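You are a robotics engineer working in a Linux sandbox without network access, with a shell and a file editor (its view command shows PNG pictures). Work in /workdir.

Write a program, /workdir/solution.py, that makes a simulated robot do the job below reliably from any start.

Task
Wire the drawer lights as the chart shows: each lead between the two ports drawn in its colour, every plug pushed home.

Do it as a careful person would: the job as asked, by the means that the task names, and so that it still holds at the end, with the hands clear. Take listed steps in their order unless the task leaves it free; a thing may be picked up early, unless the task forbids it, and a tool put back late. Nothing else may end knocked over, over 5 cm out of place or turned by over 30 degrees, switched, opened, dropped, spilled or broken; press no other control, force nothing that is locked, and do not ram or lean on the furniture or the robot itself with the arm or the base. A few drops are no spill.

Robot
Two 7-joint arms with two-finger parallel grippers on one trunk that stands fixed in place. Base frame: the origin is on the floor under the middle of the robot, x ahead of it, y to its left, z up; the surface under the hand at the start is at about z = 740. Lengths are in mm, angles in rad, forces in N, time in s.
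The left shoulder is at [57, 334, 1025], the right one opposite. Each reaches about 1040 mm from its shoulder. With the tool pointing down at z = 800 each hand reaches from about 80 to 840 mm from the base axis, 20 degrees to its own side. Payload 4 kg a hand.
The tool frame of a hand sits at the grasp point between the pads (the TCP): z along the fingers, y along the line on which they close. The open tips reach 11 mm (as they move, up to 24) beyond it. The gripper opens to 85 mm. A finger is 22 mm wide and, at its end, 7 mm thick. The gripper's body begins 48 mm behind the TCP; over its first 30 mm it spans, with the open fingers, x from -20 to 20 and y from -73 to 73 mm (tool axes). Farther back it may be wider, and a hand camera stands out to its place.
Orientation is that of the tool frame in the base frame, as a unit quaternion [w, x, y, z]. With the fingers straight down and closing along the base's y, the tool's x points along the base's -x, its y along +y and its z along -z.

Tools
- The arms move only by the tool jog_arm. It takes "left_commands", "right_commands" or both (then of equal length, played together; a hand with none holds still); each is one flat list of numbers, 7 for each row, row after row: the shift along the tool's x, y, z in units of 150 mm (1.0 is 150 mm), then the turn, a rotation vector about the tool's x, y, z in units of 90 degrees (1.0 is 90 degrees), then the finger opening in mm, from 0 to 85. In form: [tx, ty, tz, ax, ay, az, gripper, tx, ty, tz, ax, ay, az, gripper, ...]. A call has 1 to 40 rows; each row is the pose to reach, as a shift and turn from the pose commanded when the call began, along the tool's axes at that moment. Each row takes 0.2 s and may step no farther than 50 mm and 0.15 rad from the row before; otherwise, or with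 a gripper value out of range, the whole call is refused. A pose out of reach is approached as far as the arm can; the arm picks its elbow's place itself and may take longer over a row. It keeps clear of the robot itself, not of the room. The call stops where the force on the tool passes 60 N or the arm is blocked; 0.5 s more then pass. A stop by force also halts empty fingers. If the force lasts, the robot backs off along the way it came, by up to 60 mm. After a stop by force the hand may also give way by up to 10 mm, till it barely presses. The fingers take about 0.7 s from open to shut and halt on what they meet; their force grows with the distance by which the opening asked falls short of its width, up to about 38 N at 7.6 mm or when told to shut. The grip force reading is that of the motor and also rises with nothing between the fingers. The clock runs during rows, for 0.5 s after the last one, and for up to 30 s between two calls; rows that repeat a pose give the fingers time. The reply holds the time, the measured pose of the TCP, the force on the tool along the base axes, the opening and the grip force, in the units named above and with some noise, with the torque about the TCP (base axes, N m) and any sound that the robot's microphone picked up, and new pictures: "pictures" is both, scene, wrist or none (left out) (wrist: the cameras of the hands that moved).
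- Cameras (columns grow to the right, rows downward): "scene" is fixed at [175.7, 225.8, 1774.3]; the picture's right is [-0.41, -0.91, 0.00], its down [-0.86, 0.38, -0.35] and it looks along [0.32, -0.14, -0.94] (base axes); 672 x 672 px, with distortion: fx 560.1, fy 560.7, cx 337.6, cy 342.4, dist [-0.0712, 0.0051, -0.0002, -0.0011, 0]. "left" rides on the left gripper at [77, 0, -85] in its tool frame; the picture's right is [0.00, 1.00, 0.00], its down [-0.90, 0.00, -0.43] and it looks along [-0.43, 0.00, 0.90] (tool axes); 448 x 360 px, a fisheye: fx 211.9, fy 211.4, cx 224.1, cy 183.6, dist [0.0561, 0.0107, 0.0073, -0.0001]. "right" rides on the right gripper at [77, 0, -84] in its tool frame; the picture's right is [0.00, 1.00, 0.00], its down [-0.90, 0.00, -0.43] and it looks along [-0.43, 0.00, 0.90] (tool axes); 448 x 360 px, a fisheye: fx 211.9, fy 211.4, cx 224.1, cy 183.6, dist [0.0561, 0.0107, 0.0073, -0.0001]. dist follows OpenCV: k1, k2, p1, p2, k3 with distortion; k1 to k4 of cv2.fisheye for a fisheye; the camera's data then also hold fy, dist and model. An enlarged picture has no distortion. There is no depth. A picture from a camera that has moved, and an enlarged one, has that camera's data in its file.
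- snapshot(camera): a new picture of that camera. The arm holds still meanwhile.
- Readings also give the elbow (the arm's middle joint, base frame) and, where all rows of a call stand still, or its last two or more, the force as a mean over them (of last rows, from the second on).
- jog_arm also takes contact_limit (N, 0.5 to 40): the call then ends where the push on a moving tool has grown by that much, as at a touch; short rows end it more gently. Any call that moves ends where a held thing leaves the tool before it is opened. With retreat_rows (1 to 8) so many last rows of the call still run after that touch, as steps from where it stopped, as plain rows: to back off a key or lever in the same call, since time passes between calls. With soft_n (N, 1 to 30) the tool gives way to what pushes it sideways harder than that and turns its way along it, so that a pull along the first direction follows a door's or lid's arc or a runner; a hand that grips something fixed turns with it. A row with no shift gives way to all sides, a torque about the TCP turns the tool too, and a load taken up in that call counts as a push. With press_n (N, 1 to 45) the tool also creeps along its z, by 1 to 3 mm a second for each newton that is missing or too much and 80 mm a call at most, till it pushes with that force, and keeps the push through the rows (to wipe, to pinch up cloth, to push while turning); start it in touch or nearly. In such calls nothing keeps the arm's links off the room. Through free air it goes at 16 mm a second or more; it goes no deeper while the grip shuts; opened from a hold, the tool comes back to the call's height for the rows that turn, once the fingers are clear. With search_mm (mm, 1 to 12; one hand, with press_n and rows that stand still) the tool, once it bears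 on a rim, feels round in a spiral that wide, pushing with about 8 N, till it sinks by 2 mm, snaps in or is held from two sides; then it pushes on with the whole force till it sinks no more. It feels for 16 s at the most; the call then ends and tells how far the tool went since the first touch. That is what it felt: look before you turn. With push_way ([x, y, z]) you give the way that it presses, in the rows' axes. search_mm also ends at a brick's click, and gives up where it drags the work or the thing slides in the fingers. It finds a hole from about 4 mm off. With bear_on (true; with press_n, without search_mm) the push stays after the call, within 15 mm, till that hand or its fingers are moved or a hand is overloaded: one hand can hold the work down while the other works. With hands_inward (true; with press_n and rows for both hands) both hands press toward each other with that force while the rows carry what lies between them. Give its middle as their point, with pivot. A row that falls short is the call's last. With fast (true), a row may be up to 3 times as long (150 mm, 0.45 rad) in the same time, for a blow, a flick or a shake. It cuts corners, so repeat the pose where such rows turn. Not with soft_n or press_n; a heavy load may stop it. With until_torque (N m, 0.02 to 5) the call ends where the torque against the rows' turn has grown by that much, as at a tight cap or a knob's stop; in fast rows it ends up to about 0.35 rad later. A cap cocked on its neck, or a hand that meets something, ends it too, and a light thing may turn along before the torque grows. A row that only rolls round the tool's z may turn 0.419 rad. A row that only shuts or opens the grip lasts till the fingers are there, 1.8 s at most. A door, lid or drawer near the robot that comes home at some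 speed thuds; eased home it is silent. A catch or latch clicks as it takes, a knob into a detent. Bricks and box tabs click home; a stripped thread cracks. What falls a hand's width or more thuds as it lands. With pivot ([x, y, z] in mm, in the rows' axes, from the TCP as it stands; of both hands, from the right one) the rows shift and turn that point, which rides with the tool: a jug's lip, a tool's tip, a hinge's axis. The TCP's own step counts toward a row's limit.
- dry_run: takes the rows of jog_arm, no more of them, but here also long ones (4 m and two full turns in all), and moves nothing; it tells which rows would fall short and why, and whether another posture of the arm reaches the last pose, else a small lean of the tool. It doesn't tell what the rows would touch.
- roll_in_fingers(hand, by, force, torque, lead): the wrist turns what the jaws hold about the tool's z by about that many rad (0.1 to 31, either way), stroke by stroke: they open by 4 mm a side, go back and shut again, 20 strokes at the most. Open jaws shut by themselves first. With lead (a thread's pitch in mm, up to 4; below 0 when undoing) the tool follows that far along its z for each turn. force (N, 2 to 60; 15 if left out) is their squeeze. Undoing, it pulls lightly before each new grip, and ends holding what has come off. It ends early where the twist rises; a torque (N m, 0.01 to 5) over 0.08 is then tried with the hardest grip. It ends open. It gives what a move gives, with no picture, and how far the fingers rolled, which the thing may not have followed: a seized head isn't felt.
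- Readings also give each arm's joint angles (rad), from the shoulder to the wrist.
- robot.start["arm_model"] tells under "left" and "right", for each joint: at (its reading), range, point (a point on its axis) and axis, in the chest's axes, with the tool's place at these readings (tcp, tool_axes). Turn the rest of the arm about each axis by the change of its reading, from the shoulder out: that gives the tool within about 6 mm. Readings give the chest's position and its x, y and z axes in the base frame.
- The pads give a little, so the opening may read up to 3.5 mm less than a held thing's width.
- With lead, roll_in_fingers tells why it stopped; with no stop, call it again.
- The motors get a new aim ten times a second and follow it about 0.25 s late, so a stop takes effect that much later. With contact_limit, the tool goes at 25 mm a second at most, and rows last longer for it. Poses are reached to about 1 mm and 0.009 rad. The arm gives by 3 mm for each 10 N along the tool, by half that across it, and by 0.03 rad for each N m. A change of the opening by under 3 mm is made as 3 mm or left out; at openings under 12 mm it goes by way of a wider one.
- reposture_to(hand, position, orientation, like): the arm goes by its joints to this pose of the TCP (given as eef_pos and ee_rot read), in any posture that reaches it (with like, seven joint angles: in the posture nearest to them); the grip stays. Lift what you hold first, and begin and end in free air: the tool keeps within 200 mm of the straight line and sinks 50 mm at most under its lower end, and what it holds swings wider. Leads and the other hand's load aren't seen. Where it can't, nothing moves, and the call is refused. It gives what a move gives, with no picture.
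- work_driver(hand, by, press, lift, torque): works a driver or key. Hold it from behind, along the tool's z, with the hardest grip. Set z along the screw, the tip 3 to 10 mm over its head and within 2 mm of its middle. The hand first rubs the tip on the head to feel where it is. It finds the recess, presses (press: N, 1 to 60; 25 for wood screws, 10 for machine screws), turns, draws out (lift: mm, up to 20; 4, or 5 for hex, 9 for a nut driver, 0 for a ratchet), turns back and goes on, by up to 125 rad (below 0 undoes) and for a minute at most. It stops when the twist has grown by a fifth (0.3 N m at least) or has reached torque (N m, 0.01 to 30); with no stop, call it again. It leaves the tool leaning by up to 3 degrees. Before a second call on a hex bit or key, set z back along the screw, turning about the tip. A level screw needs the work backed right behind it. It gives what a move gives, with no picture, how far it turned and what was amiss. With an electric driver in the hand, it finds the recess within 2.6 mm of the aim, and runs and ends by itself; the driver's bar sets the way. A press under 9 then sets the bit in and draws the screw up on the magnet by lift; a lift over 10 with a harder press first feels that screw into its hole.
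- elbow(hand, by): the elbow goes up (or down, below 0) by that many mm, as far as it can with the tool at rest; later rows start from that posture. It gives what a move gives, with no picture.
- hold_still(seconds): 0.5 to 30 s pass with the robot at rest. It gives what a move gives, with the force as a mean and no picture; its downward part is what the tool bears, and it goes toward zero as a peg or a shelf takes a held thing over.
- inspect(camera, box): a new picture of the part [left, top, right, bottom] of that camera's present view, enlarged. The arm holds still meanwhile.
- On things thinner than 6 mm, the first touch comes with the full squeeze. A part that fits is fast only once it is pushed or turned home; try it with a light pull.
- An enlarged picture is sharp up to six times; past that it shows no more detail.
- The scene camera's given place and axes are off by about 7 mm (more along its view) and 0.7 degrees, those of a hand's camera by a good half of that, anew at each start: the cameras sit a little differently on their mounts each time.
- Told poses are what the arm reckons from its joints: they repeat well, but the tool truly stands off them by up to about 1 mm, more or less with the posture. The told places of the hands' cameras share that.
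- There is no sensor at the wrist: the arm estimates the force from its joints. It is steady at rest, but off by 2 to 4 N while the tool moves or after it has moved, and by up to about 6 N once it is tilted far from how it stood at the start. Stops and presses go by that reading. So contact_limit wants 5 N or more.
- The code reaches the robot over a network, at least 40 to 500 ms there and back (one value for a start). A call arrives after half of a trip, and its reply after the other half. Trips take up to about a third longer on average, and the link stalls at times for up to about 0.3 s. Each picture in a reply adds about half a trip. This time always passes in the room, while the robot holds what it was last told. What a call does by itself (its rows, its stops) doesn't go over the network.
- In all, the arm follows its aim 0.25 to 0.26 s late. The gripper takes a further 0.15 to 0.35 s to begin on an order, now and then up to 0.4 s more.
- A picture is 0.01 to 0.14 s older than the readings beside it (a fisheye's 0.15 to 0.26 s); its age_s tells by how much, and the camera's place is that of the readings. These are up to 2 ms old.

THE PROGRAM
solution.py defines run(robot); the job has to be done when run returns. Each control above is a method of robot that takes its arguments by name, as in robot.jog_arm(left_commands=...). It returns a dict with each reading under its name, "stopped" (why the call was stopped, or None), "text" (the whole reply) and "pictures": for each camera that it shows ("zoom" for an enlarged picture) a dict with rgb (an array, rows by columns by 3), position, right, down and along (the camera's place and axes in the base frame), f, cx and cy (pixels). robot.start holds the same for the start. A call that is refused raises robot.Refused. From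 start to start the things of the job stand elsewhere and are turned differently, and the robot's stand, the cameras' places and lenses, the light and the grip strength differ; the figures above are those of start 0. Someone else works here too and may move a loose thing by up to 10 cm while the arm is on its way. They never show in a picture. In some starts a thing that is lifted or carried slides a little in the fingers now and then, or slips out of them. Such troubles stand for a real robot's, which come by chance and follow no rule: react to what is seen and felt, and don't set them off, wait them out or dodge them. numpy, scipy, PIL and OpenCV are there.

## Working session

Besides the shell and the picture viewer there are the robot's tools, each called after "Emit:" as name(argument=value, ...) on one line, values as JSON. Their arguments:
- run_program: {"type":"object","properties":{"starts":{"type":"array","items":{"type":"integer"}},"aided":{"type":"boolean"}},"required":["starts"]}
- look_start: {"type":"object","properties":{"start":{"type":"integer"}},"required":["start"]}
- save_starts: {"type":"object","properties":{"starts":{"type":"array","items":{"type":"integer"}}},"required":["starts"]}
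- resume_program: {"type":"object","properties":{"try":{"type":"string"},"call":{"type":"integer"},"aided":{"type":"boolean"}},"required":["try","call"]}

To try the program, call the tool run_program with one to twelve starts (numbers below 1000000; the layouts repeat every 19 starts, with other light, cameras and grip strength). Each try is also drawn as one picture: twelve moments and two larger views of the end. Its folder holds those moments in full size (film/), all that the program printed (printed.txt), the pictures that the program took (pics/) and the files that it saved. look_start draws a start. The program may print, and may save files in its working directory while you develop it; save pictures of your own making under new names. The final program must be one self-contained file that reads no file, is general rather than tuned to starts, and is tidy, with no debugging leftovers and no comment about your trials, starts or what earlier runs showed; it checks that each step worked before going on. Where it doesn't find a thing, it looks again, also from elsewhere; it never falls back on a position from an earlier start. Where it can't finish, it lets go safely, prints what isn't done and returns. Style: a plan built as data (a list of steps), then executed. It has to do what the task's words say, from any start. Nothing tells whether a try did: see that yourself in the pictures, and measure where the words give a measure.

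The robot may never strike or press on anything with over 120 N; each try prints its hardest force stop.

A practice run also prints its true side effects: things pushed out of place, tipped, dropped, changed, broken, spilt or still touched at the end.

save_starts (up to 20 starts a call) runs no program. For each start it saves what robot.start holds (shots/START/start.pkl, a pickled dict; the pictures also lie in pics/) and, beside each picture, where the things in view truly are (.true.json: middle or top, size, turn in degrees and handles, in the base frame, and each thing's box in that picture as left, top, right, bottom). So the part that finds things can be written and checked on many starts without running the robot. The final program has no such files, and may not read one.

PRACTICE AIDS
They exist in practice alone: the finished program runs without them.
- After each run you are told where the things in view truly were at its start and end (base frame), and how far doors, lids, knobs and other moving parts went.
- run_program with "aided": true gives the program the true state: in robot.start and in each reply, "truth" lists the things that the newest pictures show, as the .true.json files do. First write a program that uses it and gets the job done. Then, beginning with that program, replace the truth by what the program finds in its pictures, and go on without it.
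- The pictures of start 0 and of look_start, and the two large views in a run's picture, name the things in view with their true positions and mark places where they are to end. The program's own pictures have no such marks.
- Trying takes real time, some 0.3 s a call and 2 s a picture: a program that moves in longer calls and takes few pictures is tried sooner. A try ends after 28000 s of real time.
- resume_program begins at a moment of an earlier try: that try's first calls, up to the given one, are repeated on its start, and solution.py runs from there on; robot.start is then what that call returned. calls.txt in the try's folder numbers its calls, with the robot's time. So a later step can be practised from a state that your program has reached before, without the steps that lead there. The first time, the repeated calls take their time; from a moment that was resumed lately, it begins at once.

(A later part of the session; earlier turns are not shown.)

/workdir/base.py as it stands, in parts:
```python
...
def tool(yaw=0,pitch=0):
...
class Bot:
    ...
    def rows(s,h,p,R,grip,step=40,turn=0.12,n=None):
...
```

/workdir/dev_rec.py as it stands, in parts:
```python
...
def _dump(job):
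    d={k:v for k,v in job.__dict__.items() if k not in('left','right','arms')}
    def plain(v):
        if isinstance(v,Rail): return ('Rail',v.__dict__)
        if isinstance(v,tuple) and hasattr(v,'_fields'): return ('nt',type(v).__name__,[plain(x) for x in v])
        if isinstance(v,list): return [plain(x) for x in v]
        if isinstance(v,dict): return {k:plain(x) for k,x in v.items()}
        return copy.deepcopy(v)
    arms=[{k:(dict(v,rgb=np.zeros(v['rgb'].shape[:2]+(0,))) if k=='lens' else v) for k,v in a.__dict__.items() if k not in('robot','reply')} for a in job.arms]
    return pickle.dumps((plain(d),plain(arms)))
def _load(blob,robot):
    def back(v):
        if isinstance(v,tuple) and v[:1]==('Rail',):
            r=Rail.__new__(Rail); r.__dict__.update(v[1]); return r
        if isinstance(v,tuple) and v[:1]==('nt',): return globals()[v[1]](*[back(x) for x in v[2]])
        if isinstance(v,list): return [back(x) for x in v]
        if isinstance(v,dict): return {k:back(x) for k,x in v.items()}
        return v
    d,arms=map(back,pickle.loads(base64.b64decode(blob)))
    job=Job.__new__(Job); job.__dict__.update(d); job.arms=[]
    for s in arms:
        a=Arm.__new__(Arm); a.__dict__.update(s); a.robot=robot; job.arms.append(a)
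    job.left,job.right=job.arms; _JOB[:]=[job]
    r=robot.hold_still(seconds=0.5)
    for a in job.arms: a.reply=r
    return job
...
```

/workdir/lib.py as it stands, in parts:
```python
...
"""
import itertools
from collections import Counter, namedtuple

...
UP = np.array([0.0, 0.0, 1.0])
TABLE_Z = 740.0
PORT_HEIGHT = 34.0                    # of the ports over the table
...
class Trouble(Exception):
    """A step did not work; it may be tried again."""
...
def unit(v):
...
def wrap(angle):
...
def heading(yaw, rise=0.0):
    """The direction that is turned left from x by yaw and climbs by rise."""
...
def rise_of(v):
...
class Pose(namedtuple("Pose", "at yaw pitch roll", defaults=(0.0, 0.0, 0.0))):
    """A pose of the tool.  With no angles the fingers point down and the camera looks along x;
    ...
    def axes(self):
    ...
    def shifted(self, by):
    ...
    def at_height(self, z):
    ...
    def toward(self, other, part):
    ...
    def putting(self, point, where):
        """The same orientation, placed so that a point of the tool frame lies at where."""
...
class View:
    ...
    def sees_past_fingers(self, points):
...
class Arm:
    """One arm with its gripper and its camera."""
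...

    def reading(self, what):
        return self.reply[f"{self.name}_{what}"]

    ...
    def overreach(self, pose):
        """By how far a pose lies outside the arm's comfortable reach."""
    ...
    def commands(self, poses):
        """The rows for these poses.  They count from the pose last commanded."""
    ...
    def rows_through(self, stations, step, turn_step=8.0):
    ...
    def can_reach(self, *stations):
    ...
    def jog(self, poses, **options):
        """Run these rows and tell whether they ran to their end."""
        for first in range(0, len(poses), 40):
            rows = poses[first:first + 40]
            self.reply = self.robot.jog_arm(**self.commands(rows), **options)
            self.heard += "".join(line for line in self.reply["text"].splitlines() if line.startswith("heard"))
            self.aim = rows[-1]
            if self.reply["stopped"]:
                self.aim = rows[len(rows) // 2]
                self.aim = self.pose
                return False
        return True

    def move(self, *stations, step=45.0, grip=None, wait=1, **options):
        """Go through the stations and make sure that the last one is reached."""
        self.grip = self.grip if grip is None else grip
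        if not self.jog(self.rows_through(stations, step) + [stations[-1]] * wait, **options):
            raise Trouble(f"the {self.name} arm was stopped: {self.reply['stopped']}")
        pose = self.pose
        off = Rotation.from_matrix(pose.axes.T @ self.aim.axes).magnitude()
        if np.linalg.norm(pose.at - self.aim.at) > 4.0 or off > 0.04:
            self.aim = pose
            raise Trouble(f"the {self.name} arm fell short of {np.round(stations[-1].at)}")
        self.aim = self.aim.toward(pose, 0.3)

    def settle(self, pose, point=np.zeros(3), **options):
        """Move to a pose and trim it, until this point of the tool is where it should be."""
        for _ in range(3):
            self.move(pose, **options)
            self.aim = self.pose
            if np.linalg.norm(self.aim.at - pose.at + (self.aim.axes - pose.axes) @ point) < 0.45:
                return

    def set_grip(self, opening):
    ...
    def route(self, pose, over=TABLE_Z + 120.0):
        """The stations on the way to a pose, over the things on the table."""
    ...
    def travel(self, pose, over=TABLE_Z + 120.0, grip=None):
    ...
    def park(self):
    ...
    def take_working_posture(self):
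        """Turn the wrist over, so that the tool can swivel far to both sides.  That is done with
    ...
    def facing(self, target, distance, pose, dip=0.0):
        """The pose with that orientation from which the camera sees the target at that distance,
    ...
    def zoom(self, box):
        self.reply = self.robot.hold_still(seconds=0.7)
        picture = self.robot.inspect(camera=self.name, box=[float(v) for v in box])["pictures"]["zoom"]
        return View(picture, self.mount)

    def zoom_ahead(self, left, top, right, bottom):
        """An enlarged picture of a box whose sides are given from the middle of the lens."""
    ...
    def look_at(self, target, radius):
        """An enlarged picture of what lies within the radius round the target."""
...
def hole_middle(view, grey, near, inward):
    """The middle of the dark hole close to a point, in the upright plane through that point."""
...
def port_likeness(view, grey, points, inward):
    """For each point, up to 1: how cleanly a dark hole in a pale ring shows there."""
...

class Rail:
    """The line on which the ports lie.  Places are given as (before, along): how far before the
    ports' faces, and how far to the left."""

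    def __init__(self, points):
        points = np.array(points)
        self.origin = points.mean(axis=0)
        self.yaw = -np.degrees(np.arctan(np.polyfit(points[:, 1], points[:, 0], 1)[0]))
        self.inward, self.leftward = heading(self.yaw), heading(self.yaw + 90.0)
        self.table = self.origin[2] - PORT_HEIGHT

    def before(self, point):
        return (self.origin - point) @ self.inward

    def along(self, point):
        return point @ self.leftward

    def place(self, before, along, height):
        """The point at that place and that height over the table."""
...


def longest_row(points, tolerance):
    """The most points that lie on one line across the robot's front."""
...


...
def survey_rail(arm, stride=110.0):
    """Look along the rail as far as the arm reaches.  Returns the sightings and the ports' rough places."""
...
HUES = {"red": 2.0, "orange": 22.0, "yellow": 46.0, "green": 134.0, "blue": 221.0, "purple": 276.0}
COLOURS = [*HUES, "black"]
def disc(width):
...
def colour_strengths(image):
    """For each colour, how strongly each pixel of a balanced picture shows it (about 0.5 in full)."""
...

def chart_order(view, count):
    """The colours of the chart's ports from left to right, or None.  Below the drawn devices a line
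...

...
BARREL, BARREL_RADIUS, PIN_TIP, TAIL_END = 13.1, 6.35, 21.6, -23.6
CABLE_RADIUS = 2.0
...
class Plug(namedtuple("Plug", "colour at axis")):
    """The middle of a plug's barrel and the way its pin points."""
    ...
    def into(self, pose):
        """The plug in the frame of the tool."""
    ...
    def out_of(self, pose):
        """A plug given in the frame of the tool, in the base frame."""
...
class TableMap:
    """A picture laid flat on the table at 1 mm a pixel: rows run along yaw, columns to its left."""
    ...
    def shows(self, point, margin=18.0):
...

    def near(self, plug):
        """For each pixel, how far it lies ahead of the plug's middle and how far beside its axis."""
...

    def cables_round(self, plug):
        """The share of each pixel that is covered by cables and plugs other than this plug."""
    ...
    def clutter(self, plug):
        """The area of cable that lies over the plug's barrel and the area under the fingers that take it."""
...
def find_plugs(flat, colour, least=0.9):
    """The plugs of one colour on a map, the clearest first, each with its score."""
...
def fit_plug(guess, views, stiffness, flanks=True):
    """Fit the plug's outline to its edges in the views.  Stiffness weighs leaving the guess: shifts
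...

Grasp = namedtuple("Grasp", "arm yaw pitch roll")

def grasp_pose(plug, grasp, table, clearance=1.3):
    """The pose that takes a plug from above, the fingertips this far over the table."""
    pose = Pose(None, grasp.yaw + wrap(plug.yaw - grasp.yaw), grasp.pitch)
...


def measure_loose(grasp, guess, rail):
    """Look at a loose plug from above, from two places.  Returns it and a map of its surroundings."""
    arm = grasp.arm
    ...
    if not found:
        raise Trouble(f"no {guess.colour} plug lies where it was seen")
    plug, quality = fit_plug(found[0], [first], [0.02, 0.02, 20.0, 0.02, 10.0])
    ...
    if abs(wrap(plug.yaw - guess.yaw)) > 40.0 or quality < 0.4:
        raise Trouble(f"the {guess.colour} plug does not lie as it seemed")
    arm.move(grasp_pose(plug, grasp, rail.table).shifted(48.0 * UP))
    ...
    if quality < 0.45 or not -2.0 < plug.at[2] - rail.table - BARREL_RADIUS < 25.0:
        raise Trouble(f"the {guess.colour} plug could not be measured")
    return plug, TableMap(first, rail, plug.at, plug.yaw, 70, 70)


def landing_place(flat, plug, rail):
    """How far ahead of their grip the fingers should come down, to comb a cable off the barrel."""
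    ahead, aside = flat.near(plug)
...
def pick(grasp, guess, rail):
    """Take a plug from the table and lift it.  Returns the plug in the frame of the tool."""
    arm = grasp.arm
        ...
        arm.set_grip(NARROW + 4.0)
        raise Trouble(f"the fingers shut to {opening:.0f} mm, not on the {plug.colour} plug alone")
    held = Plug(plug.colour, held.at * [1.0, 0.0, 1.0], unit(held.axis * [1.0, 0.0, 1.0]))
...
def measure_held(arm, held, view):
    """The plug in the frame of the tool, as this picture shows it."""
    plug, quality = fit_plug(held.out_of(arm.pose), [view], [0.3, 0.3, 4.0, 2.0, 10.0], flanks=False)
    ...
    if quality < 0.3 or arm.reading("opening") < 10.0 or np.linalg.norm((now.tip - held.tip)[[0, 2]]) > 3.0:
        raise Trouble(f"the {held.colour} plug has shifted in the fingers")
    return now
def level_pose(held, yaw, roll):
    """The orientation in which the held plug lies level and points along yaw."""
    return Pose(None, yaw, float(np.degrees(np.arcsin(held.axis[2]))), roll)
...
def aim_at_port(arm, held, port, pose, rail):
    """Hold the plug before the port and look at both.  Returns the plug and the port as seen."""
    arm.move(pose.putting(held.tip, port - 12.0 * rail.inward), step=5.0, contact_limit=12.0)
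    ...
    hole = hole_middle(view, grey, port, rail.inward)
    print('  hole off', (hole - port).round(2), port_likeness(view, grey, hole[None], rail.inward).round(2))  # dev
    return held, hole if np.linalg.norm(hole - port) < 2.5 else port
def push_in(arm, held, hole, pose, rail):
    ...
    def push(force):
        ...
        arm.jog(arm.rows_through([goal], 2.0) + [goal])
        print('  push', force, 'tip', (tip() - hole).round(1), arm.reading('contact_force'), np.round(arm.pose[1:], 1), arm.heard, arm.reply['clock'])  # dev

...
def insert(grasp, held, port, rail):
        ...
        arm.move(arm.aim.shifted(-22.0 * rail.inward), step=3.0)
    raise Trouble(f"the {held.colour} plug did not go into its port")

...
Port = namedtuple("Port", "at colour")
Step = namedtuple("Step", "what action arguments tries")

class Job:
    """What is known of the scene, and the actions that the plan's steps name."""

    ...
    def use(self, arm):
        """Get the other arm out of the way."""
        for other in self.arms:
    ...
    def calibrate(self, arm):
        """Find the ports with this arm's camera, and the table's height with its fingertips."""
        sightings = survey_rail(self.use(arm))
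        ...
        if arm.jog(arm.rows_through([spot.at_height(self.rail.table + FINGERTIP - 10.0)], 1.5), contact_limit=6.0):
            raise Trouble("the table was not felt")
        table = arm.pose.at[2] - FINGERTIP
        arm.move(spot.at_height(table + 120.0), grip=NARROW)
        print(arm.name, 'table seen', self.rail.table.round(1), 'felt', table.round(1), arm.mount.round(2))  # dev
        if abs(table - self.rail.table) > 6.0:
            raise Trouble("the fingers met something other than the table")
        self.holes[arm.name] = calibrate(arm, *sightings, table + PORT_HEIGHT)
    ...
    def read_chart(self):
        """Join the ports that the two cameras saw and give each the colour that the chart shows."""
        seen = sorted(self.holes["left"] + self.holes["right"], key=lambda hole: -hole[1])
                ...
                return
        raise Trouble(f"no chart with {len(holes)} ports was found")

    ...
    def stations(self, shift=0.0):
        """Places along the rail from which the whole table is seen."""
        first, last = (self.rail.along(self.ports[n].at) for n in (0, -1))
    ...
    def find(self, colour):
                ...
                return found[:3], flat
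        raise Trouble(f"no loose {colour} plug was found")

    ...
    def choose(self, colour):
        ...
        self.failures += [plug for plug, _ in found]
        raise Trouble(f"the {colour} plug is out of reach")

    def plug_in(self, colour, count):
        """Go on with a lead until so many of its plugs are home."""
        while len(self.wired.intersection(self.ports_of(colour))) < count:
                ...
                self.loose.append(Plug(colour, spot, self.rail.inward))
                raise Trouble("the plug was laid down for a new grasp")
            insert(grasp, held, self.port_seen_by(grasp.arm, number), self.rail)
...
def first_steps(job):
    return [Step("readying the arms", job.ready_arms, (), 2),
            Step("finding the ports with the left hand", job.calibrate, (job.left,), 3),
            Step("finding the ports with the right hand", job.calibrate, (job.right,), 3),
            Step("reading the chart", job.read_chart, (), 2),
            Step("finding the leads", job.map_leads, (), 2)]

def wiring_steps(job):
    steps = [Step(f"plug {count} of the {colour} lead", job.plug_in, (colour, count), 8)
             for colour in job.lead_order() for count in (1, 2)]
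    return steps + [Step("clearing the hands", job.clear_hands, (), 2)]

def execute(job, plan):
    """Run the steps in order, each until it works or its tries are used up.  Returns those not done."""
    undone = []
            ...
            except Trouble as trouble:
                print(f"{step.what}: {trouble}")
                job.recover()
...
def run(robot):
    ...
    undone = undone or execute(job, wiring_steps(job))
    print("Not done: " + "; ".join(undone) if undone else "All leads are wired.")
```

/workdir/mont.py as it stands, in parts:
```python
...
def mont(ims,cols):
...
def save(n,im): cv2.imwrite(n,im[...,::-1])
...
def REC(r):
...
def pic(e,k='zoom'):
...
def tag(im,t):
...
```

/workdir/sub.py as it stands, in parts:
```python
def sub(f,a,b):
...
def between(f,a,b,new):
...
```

```bash
cd /workdir && cut -c1-260 runs/017_start6/dev.txt; python -c "
from mont import *
L=REC('017_start6')
ims=[tag(pic(e,'left')['rgb'][:300,60:400],i) for i,e in enumerate(L) if e[0]=='snapshot' and e[1]['camera']=='left']
save('v/a.png',mont(ims,5))"
```

```text
[4]  find green -351 [(504.0, -374.0, 0, 1.35, 0.0, 60.0), (502.0, -328.0, 0, 1.35, 0.0, 58.0)]
[5] Plug(colour='green', at=array([ 501.54531913, -327.82600786,  746.33307636]), axis=array([ 9.99999997e-01, -7.23116767e-05,  0.00000000e+00])) (-0.00414315388985427, 0.0, np.float64(0.0)) 6
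[8]   first [ 500.8 -327.4  746.3] 1.5 1.0 guess [ 502. -328.  746.] 0
[11]   plug [ 500.5 -327.2  746.8] 1.7 -0.2 1.0 [ 0. 68.] over table 0.5
[11]   grasp z 768.3 shift 0.0
[16]   opening 12.7 held [-2.5 -0.6 21.7] [-1.     0.006  0.006] [ 0.4  0.6 -0.3]
[19]   in hand [-2.5  0.2 21.7] [-1.    -0.     0.006] tip [-24.1   0.2  21.8] 1.0 12.7
[21] lifted [('green lead', [396.0, -350.0, 760.0], None, None, [[481.0, -376.0, 746.0], [479.0, -328.0, 802.0], [330.0, -330.0, 751.0], [328.0, -365.0, 742.0]]), ('green plug', [500.0, -327.0, 802.0], -89.0, 90, None), ('green plug', [502.0, -375.0, 747.0], -
[24] 110 [('green lead', [400.0, -339.0, 781.0], None, None, [[483.0, -377.0, 746.0], [479.0, -328.0, 847.0], [337.0, -312.0, 774.0], [334.0, -338.0, 754.0]]), ('green plug', [500.0, -327.0, 848.0], -89.0, 90, None), ('green plug', [503.0, -378.0, 747.0], -93.
[27] 160 [('green lead', [404.0, -339.0, 816.0], None, None, [[485.0, -377.0, 753.0], [480.0, -328.0, 898.0], [343.0, -314.0, 816.0], [341.0, -337.0, 792.0]]), ('green plug', [500.0, -327.0, 898.0], -89.0, 90, None), ('green plug', [505.0, -379.0, 749.0], -110
[30] 210 [('green lead', [411.0, -340.0, 850.0], None, None, [[489.0, -378.0, 760.0], [479.0, -328.0, 948.0], [353.0, -317.0, 851.0], [352.0, -335.0, 828.0]]), ('green plug', [500.0, -327.0, 948.0], -89.0, 90, None), ('green plug', [507.0, -380.0, 751.0], -131
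[33] 260 [('green lead', [422.0, -338.0, 881.0], None, None, [[492.0, -377.0, 766.0], [479.0, -328.0, 998.0], [372.0, -314.0, 883.0], [370.0, -324.0, 861.0]]), ('green plug', [500.0, -327.0, 998.0], -89.0, 90, None), ('green plug', [509.0, -380.0, 754.0], -168
[36] 310 [('green lead', [436.0, -333.0, 914.0], None, None, [[491.0, -374.0, 774.0], [479.0, -328.0, 1048.0], [399.0, -306.0, 919.0], [399.0, -308.0, 905.0]]), ('green plug', [500.0, -327.0, 1048.0], -89.0, 90, None), ('green plug', [503.0, -378.0, 758.0], 14
[39] 360 [('green lead', [442.0, -329.0, 948.0], None, None, [[458.0, -358.0, 783.0], [480.0, -328.0, 1098.0], [426.0, -305.0, 955.0], [430.0, -320.0, 1000.0]]), ('green plug', [500.0, -328.0, 1098.0], -89.0, 90, None), ('green plug', [461.0, -360.0, 763.0], 1
[42] 410 [('green lead', [434.0, -323.0, 998.0], None, None, [[480.0, -328.0, 1147.0], [480.0, -328.0, 1147.0], [423.0, -299.0, 1002.0], [432.0, -342.0, 839.0]]), ('green plug', [501.0, -328.0, 1147.0], -89.0, 90, None), ('green plug', [434.0, -343.0, 809.0], 
[46] 310 [('green lead', [388.0, -303.0, 927.0], None, None, [[459.0, -328.0, 1048.0], [459.0, -328.0, 1048.0], [357.0, -266.0, 926.0], [356.0, -271.0, 907.0]]), ('green plug', [480.0, -328.0, 1048.0], -90.0, 90, None), ('green plug', [407.0, -340.0, 761.0], 1
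[49] 260 [('green lead', [370.0, -303.0, 899.0], None, None, [[459.0, -327.0, 997.0], [459.0, -327.0, 997.0], [324.0, -267.0, 906.0], [320.0, -273.0, 888.0]]), ('green plug', [480.0, -327.0, 998.0], -90.0, 90, None), ('green plug', [404.0, -343.0, 757.0], 143.
[52] 210 [('green lead', [363.0, -311.0, 863.0], None, None, [[459.0, -327.0, 947.0], [459.0, -327.0, 947.0], [312.0, -277.0, 875.0], [306.0, -291.0, 850.0]]), ('green plug', [480.0, -327.0, 948.0], -90.0, 90, None), ('green plug', [418.0, -356.0, 751.0], -166
[55] 160 [('green lead', [371.0, -314.0, 818.0], None, None, [[423.0, -367.0, 749.0], [459.0, -327.0, 898.0], [319.0, -273.0, 823.0], [311.0, -288.0, 800.0]]), ('green plug', [480.0, -327.0, 898.0], -90.0, 90, None), ('green plug', [443.0, -375.0, 747.0], -118
[58] 110 [('green lead', [378.0, -325.0, 778.0], None, None, [[444.0, -384.0, 746.0], [459.0, -327.0, 848.0], [326.0, -282.0, 772.0], [316.0, -309.0, 748.0]]), ('green plug', [480.0, -327.0, 848.0], -90.0, 90, None), ('green plug', [464.0, -391.0, 747.0], -109
[61] 60 [('green lead', [374.0, -327.0, 756.0], None, None, [[446.0, -380.0, 746.0], [459.0, -327.0, 797.0], [318.0, -284.0, 747.0], [305.0, -318.0, 742.0]]), ('green plug', [480.0, -327.0, 797.0], -90.0, 90, None), ('green plug', [466.0, -387.0, 747.0], -109.
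```

View /workdir/v/a.png

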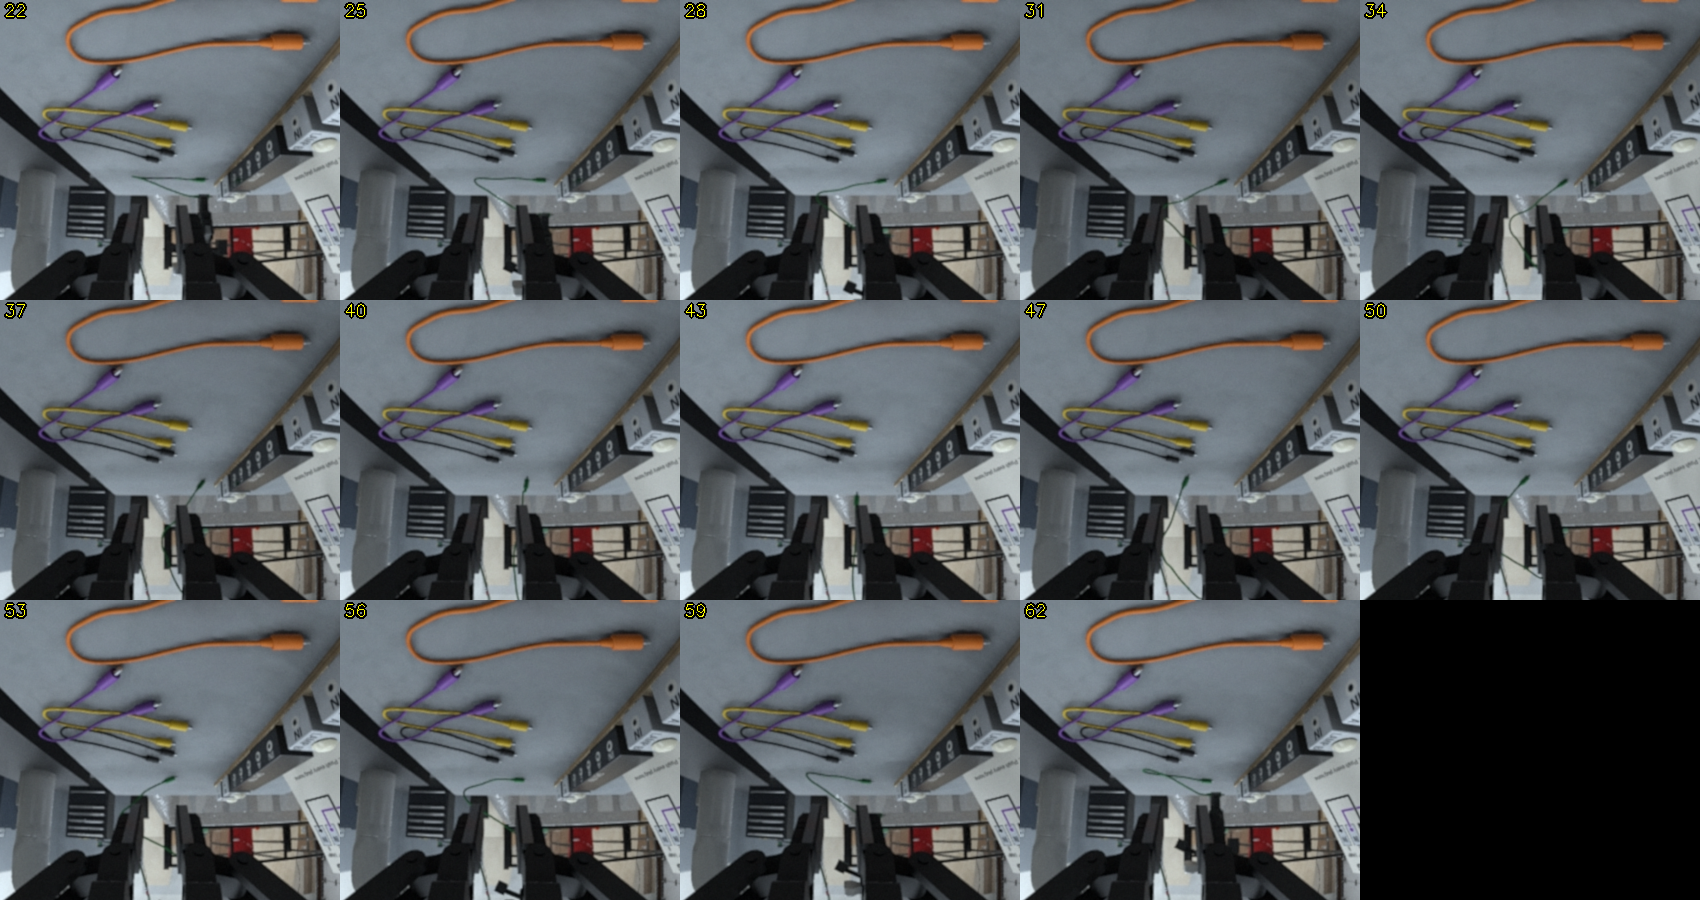

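```bash
cd /workdir && cat > /tmp/ed.py <<'EOF'
from sub import *
# ---- arms
sub('b_arm.py' if False else 'a_head.py','import itertools\n','import functools\nimport itertools\n')
import re
f='/workdir/src/b_arm.py'; s=open(f).read()
s=s.replace('''            self.reply = self.robot.jog_arm(**self.commands(rows), **options)
            self.heard += "".join(line for line in self.reply["text"].splitlines() if line.startswith("heard"))
            self.aim = rows[-1]
''','''            self.note(self.robot.jog_arm(**self.commands(rows), **options))
            self.aim = rows[-1]
''')
s=s.replace('''    def reading(self, what):
''','''    def note(self, reply):
        self.reply = reply
        self.heard += "".join(line for line in reply["text"].splitlines() if line.startswith("heard"))

    def reading(self, what):
''')
s=s.replace('self.reply = self.robot.hold_still(seconds=0.7)','self.note(self.robot.hold_still(seconds=0.7))')
i=s.index('    def move('); j=s.index('    def settle(')
s=s[:i]+'''    def move(self, *stations, step=45.0, grip=None, **options):
        """Go through the stations and make sure that the last one is reached."""
        self.grip = self.grip if grip is None else grip
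        goal = stations[-1]
        for way in (stations, [goal]):
            if not self.jog(self.rows_through(way, step) + [goal], **options):
                raise Trouble(f"the {self.name} arm met something on its way to {np.round(goal.at)}")
            pose = self.pose
            gap, turn = np.linalg.norm(pose.at - goal.at), Rotation.from_matrix(pose.axes.T @ goal.axes).magnitude()
            if gap < 4.0 and turn < 0.04:
                self.aim = goal.toward(pose, 0.3)
                return
            self.aim = pose
            if np.linalg.norm(self.reading("contact_force")) > 8.0:
                break
        raise Trouble(f"the {self.name} arm fell short of {np.round(goal.at)}")

'''+s[j:]
open(f,'w').write(s)

# ---- rail
between('c_ports.py','class Rail:','def longest_row','''Port = namedtuple("Port", "at colour seen")    # seen: where each hand's camera places it


class Rail:
    """The line on which the ports lie.  Places are given as (before, along): how far before the
    ports' faces, and how far to the left."""

    def __init__(self, points):
        points = np.array(points)
        self.origin = points.mean(axis=0)
        self.yaw = -np.degrees(np.arctan(np.polyfit(points[:, 1], points[:, 0], 1)[0]))
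        self.inward, self.leftward = heading(self.yaw), heading(self.yaw + 90.0)
        self.table = self.origin[2] - PORT_HEIGHT
        self.ports = []           # from left to right
        self.wired = set()        # numbers of the ports that hold their plug

    def before(self, point):
        return (self.origin - point) @ self.inward

    def along(self, point):
        return point @ self.leftward

    def place(self, before, along, height):
        """The point at that place and that height over the table."""
        point = self.origin - before * self.inward + (along - self.along(self.origin)) * self.leftward
        return point + (height - PORT_HEIGHT) * UP

    def numbers_of(self, colour):
        return [number for number, port in enumerate(self.ports) if port.colour == colour]

    def anchors_of(self, colour):
        """The ports in which a lead is plugged already."""
        return [self.ports[number].at for number in self.numbers_of(colour) if number in self.wired]

    def cramps(self, spot, yaw):
        """Whether a hand that reaches down to the table there would meet a device or a wired plug."""
        forward, left = heading(yaw), heading(yaw + 90.0)
        stubs = [self.ports[n].at - out * self.inward - spot for n in self.wired for out in range(0, 51, 5)]
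        return (self.before(spot) < 4.0 + 18.0 * abs(forward @ self.inward) + 52.0 * abs(left @ self.inward)
                or any(abs(stub @ forward) < 16.0 and abs(stub @ left) < 26.0 for stub in stubs))


''')

# ---- chart
between('d_colour.py','def chart_order(',None,'''def chart_order(view):
    """The colours of the chart's ports from left to right; none if it cannot be read.  Just below the
    drawn devices a line across the sheet meets every lead twice; the longest order that many lines show wins."""
    image = cv2.GaussianBlur(view.rgb.astype(np.float32) + 1.0, (0, 0), 0.5)
    ground = cv2.morphologyEx(cv2.GaussianBlur(image, (0, 0), 0.8), cv2.MORPH_CLOSE, disc(11))
    level = ground.min(axis=2) * (ground.min(axis=2) > 0.65 * ground.max(axis=2))
    inked = image / ground
    strengths = colour_strengths(inked)
    ink = np.where(inked.max(axis=2) < 0.6, len(COLOURS), 0).astype(np.uint8)
    for number, colour in enumerate(HUES):
        ink[(strengths[colour] > 0.2) & (np.ptp(inked, axis=2) > 0.16)] = number + 1
    ink[level < 0.7 * np.percentile(level, 92)] = 255
    votes = {count: Counter() for count in range(2 * len(COLOURS), 2, -2)}
    for angle in range(-24, 25, 2):
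        turn = cv2.getRotationMatrix2D((ink.shape[1] / 2, ink.shape[0] / 2), angle, 1.0)
        for row in cv2.warpAffine(ink, turn, ink.shape[::-1], flags=cv2.INTER_NEAREST):
            runs = [list(run) for marked, run in itertools.groupby(row.tolist(), bool) if marked]
            strokes = [255 if len(run) > 10 else max(set(run), key=run.count) for run in runs if len(run) > 1]
            for count, tally in votes.items():
                for order in (strokes[first:first + count] for first in range(len(strokes) - count + 1)):
                    if 255 not in order and all(order.count(number) == 2 for number in order):
                        tally[tuple(COLOURS[number - 1] for number in reversed(order))] += 1
    for tally in votes.values():
        (order, most), (_, next_most) = [*tally.most_common(2), ((), 0), ((), 0)][:2]
        if most >= 8:
            return order if most >= 3 * next_most else ()
    return ()
''')

# ---- maps
sub('e_plugs.py','''    def near(self, plug):''','''    def share_at(self, colour, points):
        offset = points - self.points[0, 0]
        return ndimage.map_coordinates(self.shares[colour], [offset @ heading(self.yaw + a) for a in (0, 90)], order=1)

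    def cable_behind(self, plug):
        """Follow a plug's cable from its tail: places on it, with the cable's direction at each."""
        at, yaw, places = plug.at + TAIL_END * heading(plug.yaw), plug.yaw, []
        probe = np.arange(2.0, 15.0)[:, None]
        for _ in range(16):
            turn = max(range(-24, 25, 4), key=lambda turn: -0.03 * abs(turn)
                       + self.share_at(plug.colour, at - probe * heading(yaw + turn)).sum())
            at, yaw = at - 4.0 * heading(yaw + turn), yaw + 0.5 * turn
            places.append(Plug(plug.colour, at, heading(yaw)))
        return places

    def near(self, plug):''')
EOF
python /tmp/ed.py
cat > src/f_hand.py <<'EOF'

# ---------------------------------------------------------------- handling one plug

FINGERTIP = 24.0          # how far the nearly shut fingers reach beyond the TCP
FINGERTIPS = np.array([0.0, 0.0, FINGERTIP])
NARROW = 20.0             # the opening with which the fingers go round a plug
GRIP_BACK = 3.0           # the fingers take the barrel this far behind its middle
CARRY_HEIGHT = 60.0       # of a carried plug over the table
LANE = 140.0              # a loose lead is dragged along the rail this far before it
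PIN = PIN_TIP - BARREL
ENTERED = 3.0             # a pin this deep is inside its hole
GIVE = 0.5                # mm by which the arm gives for each N of a push
PUSHES = (20.0, 27.0, 34.0, 42.0)

Grasp = namedtuple("Grasp", "arm yaw pitch roll")    # roll: the lean that the hand needs at the port


def grasp_pose(plug, grasp, table, clearance=1.3):
    """The pose that takes a plug from above, the fingertips this far over the table."""
    pose = Pose(None, grasp.yaw + wrap(2.0 * (plug.yaw - grasp.yaw)) / 2.0, grasp.pitch)
    corner = 11.0 * np.sin(np.radians(abs(grasp.pitch)))
    tip_z = max(table + clearance + corner, plug.at[2] - 6.0)
    spot = plug.at - GRIP_BACK * heading(plug.yaw)
    return pose.putting(FINGERTIPS, np.array([spot[0], spot[1], tip_z]))


def measure_loose(grasp, guess, rail):
    """Look at a loose plug from above, from two places.  Returns it and a map of its surroundings."""
    arm = grasp.arm
    above = grasp_pose(guess, grasp, rail.table).shifted(100.0 * UP)
    sides = [above.shifted(way * heading(guess.yaw + 90.0)) for way in (55.0, -55.0)]
    arm.travel(min(sides, key=lambda pose: arm.overreach(pose) + 0.01 * abs(pose.at[1] - arm.shoulder[1] / 2.0)),
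               grip=NARROW)
    first = arm.look_at(guess.at, 62.0)
    flat = TableMap(first, rail, guess.at, guess.yaw, 70, 70)
    found = [plug for plug, _ in find_plugs(flat, guess.colour, 0.8)
             if np.linalg.norm(plug.at - guess.at) < 25.0 and abs(wrap(plug.yaw - guess.yaw)) < 35.0]
    if not found:
        raise Trouble(f"no {guess.colour} plug lies where it was seen")
    plug = min(found, key=lambda plug: np.linalg.norm(plug.at - guess.at))
    plug, quality = fit_plug(plug, [first], [0.02, 0.02, 20.0, 0.02, 10.0])
    print('  first', plug.at.round(1), round(plug.yaw, 1), round(quality, 2), 'guess', guess.at.round(), round(guess.yaw))  # dev
    if quality < 0.4:
        raise Trouble(f"the {guess.colour} plug does not lie as it seemed")
    arm.move(grasp_pose(plug, grasp, rail.table).shifted(52.0 * UP))
    second = arm.look_at(plug.at, 36.0)
    plug, quality = fit_plug(plug, [first, second], [0.02, 0.02, 0.1, 0.02, 0.2])
    print('  plug', plug.at.round(1), round(plug.yaw, 1), round(rise_of(plug.axis), 1), round(quality, 2), np.round(flat.clutter(plug)), 'over table', round(plug.at[2] - rail.table - BARREL_RADIUS, 1))  # dev
    if plug.at[2] - rail.table - BARREL_RADIUS < 1.2 and abs(rise_of(plug.axis)) < 3.5:
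        resting = Plug(plug.colour, np.array([*plug.at[:2], rail.table + BARREL_RADIUS]), heading(plug.yaw))
        plug, quality = fit_plug(resting, [second], [0.02, 0.02, 1000.0, 0.02, 1000.0])
    if quality < 0.45 or not -2.0 < plug.at[2] - rail.table - BARREL_RADIUS < 35.0:
        raise Trouble(f"the {guess.colour} plug could not be measured")
    return plug, TableMap(first, rail, plug.at, plug.yaw, 70, 70)


def landing_place(flat, plug, rail):
    """How far ahead of their grip the fingers should come down, to comb a cable off the barrel."""
    ahead, aside = flat.near(plug)
    cables = flat.cables_round(plug)

    def cost(shift):
        under = np.abs(ahead + GRIP_BACK - shift) < 13.0
        cramped = rail.cramps(plug.at + (shift + 12.0 * (shift < 0.0) - GRIP_BACK) * plug.axis, plug.yaw)
        return (3.0 * cables[under & (aside < 10.0)].sum() + cables[under & (aside < 19.0)].sum()
                + 0.5 * abs(shift) + 30.0 * (shift < 0.0) + 1000.0 * cramped)

    return min(np.arange(-45.0, 40.0, 3.0), key=cost)


def pick(grasp, guess, rail):
    """Take a plug from the table and lift it.  Returns the plug in the frame of the tool."""
    arm = grasp.arm
    plug, flat = measure_loose(grasp, guess, rail)
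    over, beside = flat.clutter(plug)
    pose = grasp_pose(plug, grasp, rail.table, 1.3 if beside < 12.0 else 4.3)
    forward = heading(plug.yaw)
    shift = landing_place(flat, plug, rail) if over > 8.0 else 0.0
    print('  grasp z', pose.at[2].round(1), 'shift', shift)  # dev
    landing = pose.shifted(shift * forward)
    arm.settle(landing.shifted(44.0 * UP), FINGERTIPS)
    arm.move(landing.shifted(16.0 * UP), step=5.0, contact_limit=9.0)
    arm.move(landing, step=3.0, contact_limit=9.0)
    if shift:
        arm.move(*([pose.shifted(12.0 * forward)] if shift < 0.0 else []), pose, step=4.0, contact_limit=9.0)
    held = plug.into(arm.pose)
    opening = arm.set_grip(0.0)
    print('  opening', opening, 'held', held.at.round(1), held.axis.round(3), (arm.pose.at - pose.at).round(1))  # dev
    if not grips_barrel(arm):
        arm.set_grip(NARROW + 4.0)
        raise Trouble(f"the fingers shut to {opening:.0f} mm, not on the {plug.colour} plug alone")
    held = Plug(plug.colour, held.at * [1.0, 0.0, 1.0], unit(held.axis * [1.0, 0.0, 1.0]))
    back = pose.shifted(2.0 * UP - (15.0 if over > 8.0 or rail.before(plug.tip) < 45.0 else 0.0) * forward)
    arm.move(back, back.shifted((rail.table + CARRY_HEIGHT - plug.at[2]) * UP), step=5.0, contact_limit=10.0)
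    return measure_held(arm, held, arm.look_at(held.out_of(arm.pose).at, 36.0))


def grips_barrel(arm):
    return abs(arm.reading("opening") - 2.0 * BARREL_RADIUS) < 1.8


def pinch_cable(grasp, hold, rail):
    """Take a cable where it lies on the table."""
    arm = grasp.arm
    pose = grasp_pose(hold, grasp, rail.table, 0.8)
    arm.travel(pose.shifted(55.0 * UP), grip=NARROW - 2.0)
    arm.move(pose.shifted(16.0 * UP), step=5.0, contact_limit=9.0)
    arm.jog(arm.rows_through([pose], 3.0) + [pose], contact_limit=9.0)
    print('  pinch', hold.at.round(), round(hold.yaw), (arm.pose.at - pose.at).round(1))  # dev
    if arm.set_grip(0.0) < CABLE_RADIUS:
        raise Trouble(f"the fingers missed the {hold.colour} cable")
    print('  opening', arm.reading('opening'))  # dev


def measure_held(arm, held, view):
    """The plug in the frame of the tool, as this picture shows it."""
    plug, quality = fit_plug(held.out_of(arm.pose), [view], [0.3, 0.3, 4.0, 2.0, 10.0], flanks=False)
    now = plug.into(arm.pose)
    print('  in hand', now.at.round(1), now.axis.round(3), 'tip', now.tip.round(1), round(quality, 2), arm.reading('opening'))  # dev
    if not grips_barrel(arm):
        raise Trouble(f"the {held.colour} plug has slipped out of the fingers")
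    if quality < 0.3 or np.linalg.norm((now.tip - held.tip)[[0, 2]]) > 3.0:
        raise Trouble(f"the {held.colour} plug has shifted in the fingers")
    return now


def level_pose(held, yaw, roll):
    """The orientation in which the held plug lies level and points along yaw."""
    return Pose(None, yaw, float(np.degrees(np.arcsin(held.axis[2]))), roll)


def carry(arm, held, pose, rail):
    """Take the held plug to above a pose, slowly, and stop if its lead snags.  A lead that is
    still loose goes by the lane, so that its other plug is dragged clear of the rail."""
    end = pose.shifted((rail.table + CARRY_HEIGHT - held.out_of(pose).at[2]) * UP)
    stations = [end]
    if not rail.anchors_of(held.colour) and abs(rail.along(end.at - arm.aim.at)) > 150.0:
        lane = [arm.aim.toward(end, part) for part in (0.25, 0.9)]
        stations = [p.shifted(-max(0.0, LANE - rail.before(p.at)) * rail.inward) for p in lane] + stations
    arm.move(*stations, step=20.0, contact_limit=12.0)


def aim_at_port(arm, held, port, pose, rail):
    """Hold the plug before the port and look at both.  Returns the plug and the port as seen."""
    arm.move(pose.putting(held.tip, port - 12.0 * rail.inward), step=5.0, contact_limit=12.0)
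    view = arm.look_at(port - 25.0 * rail.inward, 42.0)
    held = measure_held(arm, held, view)
    grey = cv2.GaussianBlur(view.rgb.astype(np.float32).mean(axis=2), (0, 0), 0.8)
    hole = hole_middle(view, grey, port, rail.inward)
    print('  hole off', (hole - port).round(2), port_likeness(view, grey, hole[None], rail.inward).round(2))  # dev
    return held, hole if np.linalg.norm(hole - port) < 2.5 else port


class Push:
    """A held plug that is pushed straight at a hole.  The arm's own give sets the force."""

    def __init__(self, arm, held, hole, pose, rail):
        self.arm, self.held, self.hole, self.pose, self.inward = arm, held, hole, pose, rail.inward
        arm.heard = ""

    @property
    def tip(self):
        return self.held.out_of(self.arm.pose).tip

    @property
    def depth(self):
        return (self.tip - self.hole) @ self.inward

    @property
    def snapped(self):
        return "snap" in self.arm.heard

    def pose_at(self, depth):
        return self.pose.putting(self.held.tip, self.hole + depth * self.inward)

    def press(self, force):
        goal = self.pose_at(max(self.depth, 1.0) + GIVE * force)
        self.arm.jog(self.arm.rows_through([goal], 2.0) + [goal])
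        print('  push', force, 'tip', (self.tip - self.hole).round(1), self.arm.reading('contact_force'), np.round(self.arm.pose[1:], 1), self.arm.heard, self.arm.reply['clock'])  # dev

    def ease(self, back=0.0):
        self.arm.jog(self.arm.rows_through([self.pose_at(self.depth - back)], 4.0))

    def enter(self):
        """Bring the pin into the hole, by feel if it meets the rim.  Tells whether it is inside."""
        arm = self.arm
        arm.settle(self.pose_at(-3.0), self.held.tip, step=4.0, contact_limit=12.0)
        self.press(12.0)
        if self.depth < ENTERED:
            self.ease(1.5)
            arm.jog([arm.aim] * 5, press_n=10.0, search_mm=4.0, push_way=(self.inward @ arm.aim.axes).tolist())
            arm.aim = arm.pose
            print('  search', 'tip', (self.tip - self.hole).round(1), arm.reading('contact_force'), np.round(arm.pose[1:], 1), arm.heard, arm.reply['clock'], (arm.reply['stopped'] or '')[:90])  # dev
            self.hole = self.tip - self.depth * self.inward
            self.ease()
        return self.depth > ENTERED

    def finish(self):
        """Push ever harder till the plug snaps home, then let go of it and rise."""
        arm = self.arm
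        for force in PUSHES:
            if not self.snapped:
                self.press(force)
        self.press(12.0)
        self.ease()
        print('  eased', (self.tip - self.hole).round(1), arm.reading('contact_force'))  # dev
        arm.set_grip(NARROW + 2.0)
        arm.move(arm.aim.shifted(-50.0 * arm.aim.axes[:, 2]), step=10.0)


def insert(grasp, held, port, rail):
    """Carry the held plug to its port, push it in and let it go."""
    arm = grasp.arm
    pose = level_pose(held, rail.yaw, grasp.roll)
    carry(arm, held, pose.putting(held.tip, port - 25.0 * rail.inward), rail)
    for up in (0.2, 2.5, -2.5):
        held, hole = aim_at_port(arm, held, port, pose, rail)
        pose = level_pose(held, rail.yaw, grasp.roll)
        push = Push(arm, held, hole + up * UP, pose, rail)
        if push.enter():
            return push.finish()
        push.ease(14.0)
    raise Trouble(f"the {held.colour} plug did not go into its port")


def gap_at_port(arm, colour, port, rail):
    """How far a picture shows the plug to stand out of its port; None if it shows no such plug."""
    home = Plug(colour, port - BARREL * rail.inward, rail.inward)
    view = arm.look_at(home.at, 36.0)
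    fits = [fit_plug(home._replace(at=home.at - out * rail.inward), [view], [0.02, 0.5, 30.0, 5.0, 30.0])
            for out in (0.0, 4.0)]
    plug, quality = max(fits, key=lambda fit: fit[1])
    print('  home?', colour, (plug.at - home.at).round(1), round(quality, 2))  # dev
    return (home.at - plug.at) @ rail.inward if quality > 0.45 else None


def push_again(arm, colour, port, gap, roll, rail):
    """Take a plug that stands in its port anew and push it.  Tells whether the fingers found it."""
    held = Plug(colour, np.array([-GRIP_BACK - 2.0, 0.0, FINGERTIP - 8.0]), np.array([-1.0, 0.0, 0.0]))
    push = Push(arm, held, port, Pose(None, rail.yaw, 0.0, roll), rail)
    pose = push.pose_at(PIN - gap)
    arm.travel(pose.shifted(-50.0 * pose.axes[:, 2]), grip=NARROW + 2.0)
    arm.move(pose, step=4.0, contact_limit=9.0)
    arm.set_grip(0.0)
    if not grips_barrel(arm):
        arm.set_grip(NARROW + 2.0)
        arm.move(pose.shifted(-50.0 * pose.axes[:, 2]), step=10.0)
        return False
    push.finish()
    return True


def lay_down(arm, pose, rail):
    """Take what the fingers hold away from the rail and to a pose on the table, as far as it follows
    easily.  Lower it there, let it go and rise."""
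    arm.aim = arm.pose
    clear = arm.aim.shifted(2.0 * UP - max(0.0, 100.0 - rail.before(arm.aim.at)) * rail.inward)
    stations = [end.at_height(rail.table + FINGERTIP + CARRY_HEIGHT - 10.0) for end in (clear, pose)]
    arm.jog(arm.rows_through([clear, *stations], 8.0), contact_limit=8.0)
    low = arm.aim._replace(roll=0.0).at_height(rail.table + FINGERTIP + 3.0)
    arm.jog(arm.rows_through([low], 4.0), contact_limit=6.0)
    arm.set_grip(NARROW + 4.0)
    print('  laid down', arm.pose.at.round(), round(arm.pose.yaw), 'meant', pose.at.round())  # dev
    arm.jog(arm.rows_through([arm.aim.at_height(rail.table + 110.0)], 12.0))
    arm.aim = arm.pose
EOF
cat > src/g_job.py <<'EOF'

# ---------------------------------------------------------------- the job

LEASH = 270.0             # a plug stays where it lies while the other end of its lead is this near
LOOP = 200.0              # a wired lead hangs over the table up to this far before the rail
HOME_GAP = 1.8            # a plug that seems to stand out farther than this is not home

Move = namedtuple("Move", "cost plug grasp hold number stations")    # with no port's number, only a shift
Step = namedtuple("Step", "what action arguments tries")


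class Job:
    """What is known of the scene, and the actions that the plan's steps name."""

    def __init__(self, robot):
        self.left, self.right = self.arms = [Arm(robot, "left"), Arm(robot, "right")]
        self.Refused = robot.Refused
        self.rail = None
        self.holes = {}           # arm name: the ports that this arm's camera saw
        self.loose = []           # the loose plugs, as last seen
        self.cables = {colour: np.zeros((0, 3)) for colour in COLOURS}    # points that each lead covers
        self.failures = []        # plugs and places on cables that could not be taken
        self.in_hand = None       # the colour of the lead that was taken last

    def use(self, arm):
        """Get the other arm out of the way."""
        for other in self.arms:
            if other is not arm:
                other.park()
        return arm

    def arm_for(self, along):
        return self.use(self.left if along > 0.0 else self.right)

    # -- getting to know the scene

    def ready_arms(self):
        for arm in self.arms:
            arm.travel(arm.home)
        for arm in self.arms:
            arm.take_working_posture()

    def calibrate(self, arm, stride):
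        """Find the ports with this arm's camera, and the table's height with its fingertips."""
        sightings = survey_rail(self.use(arm), stride)
        self.rail = rail = Rail(calibrate(arm, *sightings))
        flat = self.look_over(arm.side * 150.0)
        covered = cv2.GaussianBlur(np.max(list(flat.shares.values()), axis=0), (0, 0), 15.0)
        cost = (covered + (rail.before(flat.points) < 45.0) + ~flat.seen
                + 1e-4 * np.linalg.norm(flat.points - rail.place(60.0, arm.side * 150.0, 0.0), axis=-1))
        spot = Pose(flat.points[np.unravel_index(cost.argmin(), cost.shape)], rail.yaw)
        arm.travel(spot.at_height(rail.table + FINGERTIP + 18.0), grip=0.0)
        if arm.jog(arm.rows_through([spot.at_height(rail.table + FINGERTIP - 10.0)], 1.5), contact_limit=6.0):
            raise Trouble("the table was not felt")
        table = arm.pose.at[2] - FINGERTIP
        arm.move(spot.at_height(table + 120.0), grip=NARROW)
        print(arm.name, 'table seen', self.rail.table.round(1), 'felt', table.round(1), arm.mount.round(2))  # dev
        if abs(table - rail.table) > 5.0:
            raise Trouble("the fingers met something other than the table")
        self.holes[arm.name] = calibrate(arm, *sightings, table + PORT_HEIGHT)
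        print(arm.name, 'mount', arm.mount.round(2), np.array(sorted(self.holes[arm.name], key=lambda p: -p[1])).round(1).T)  # dev
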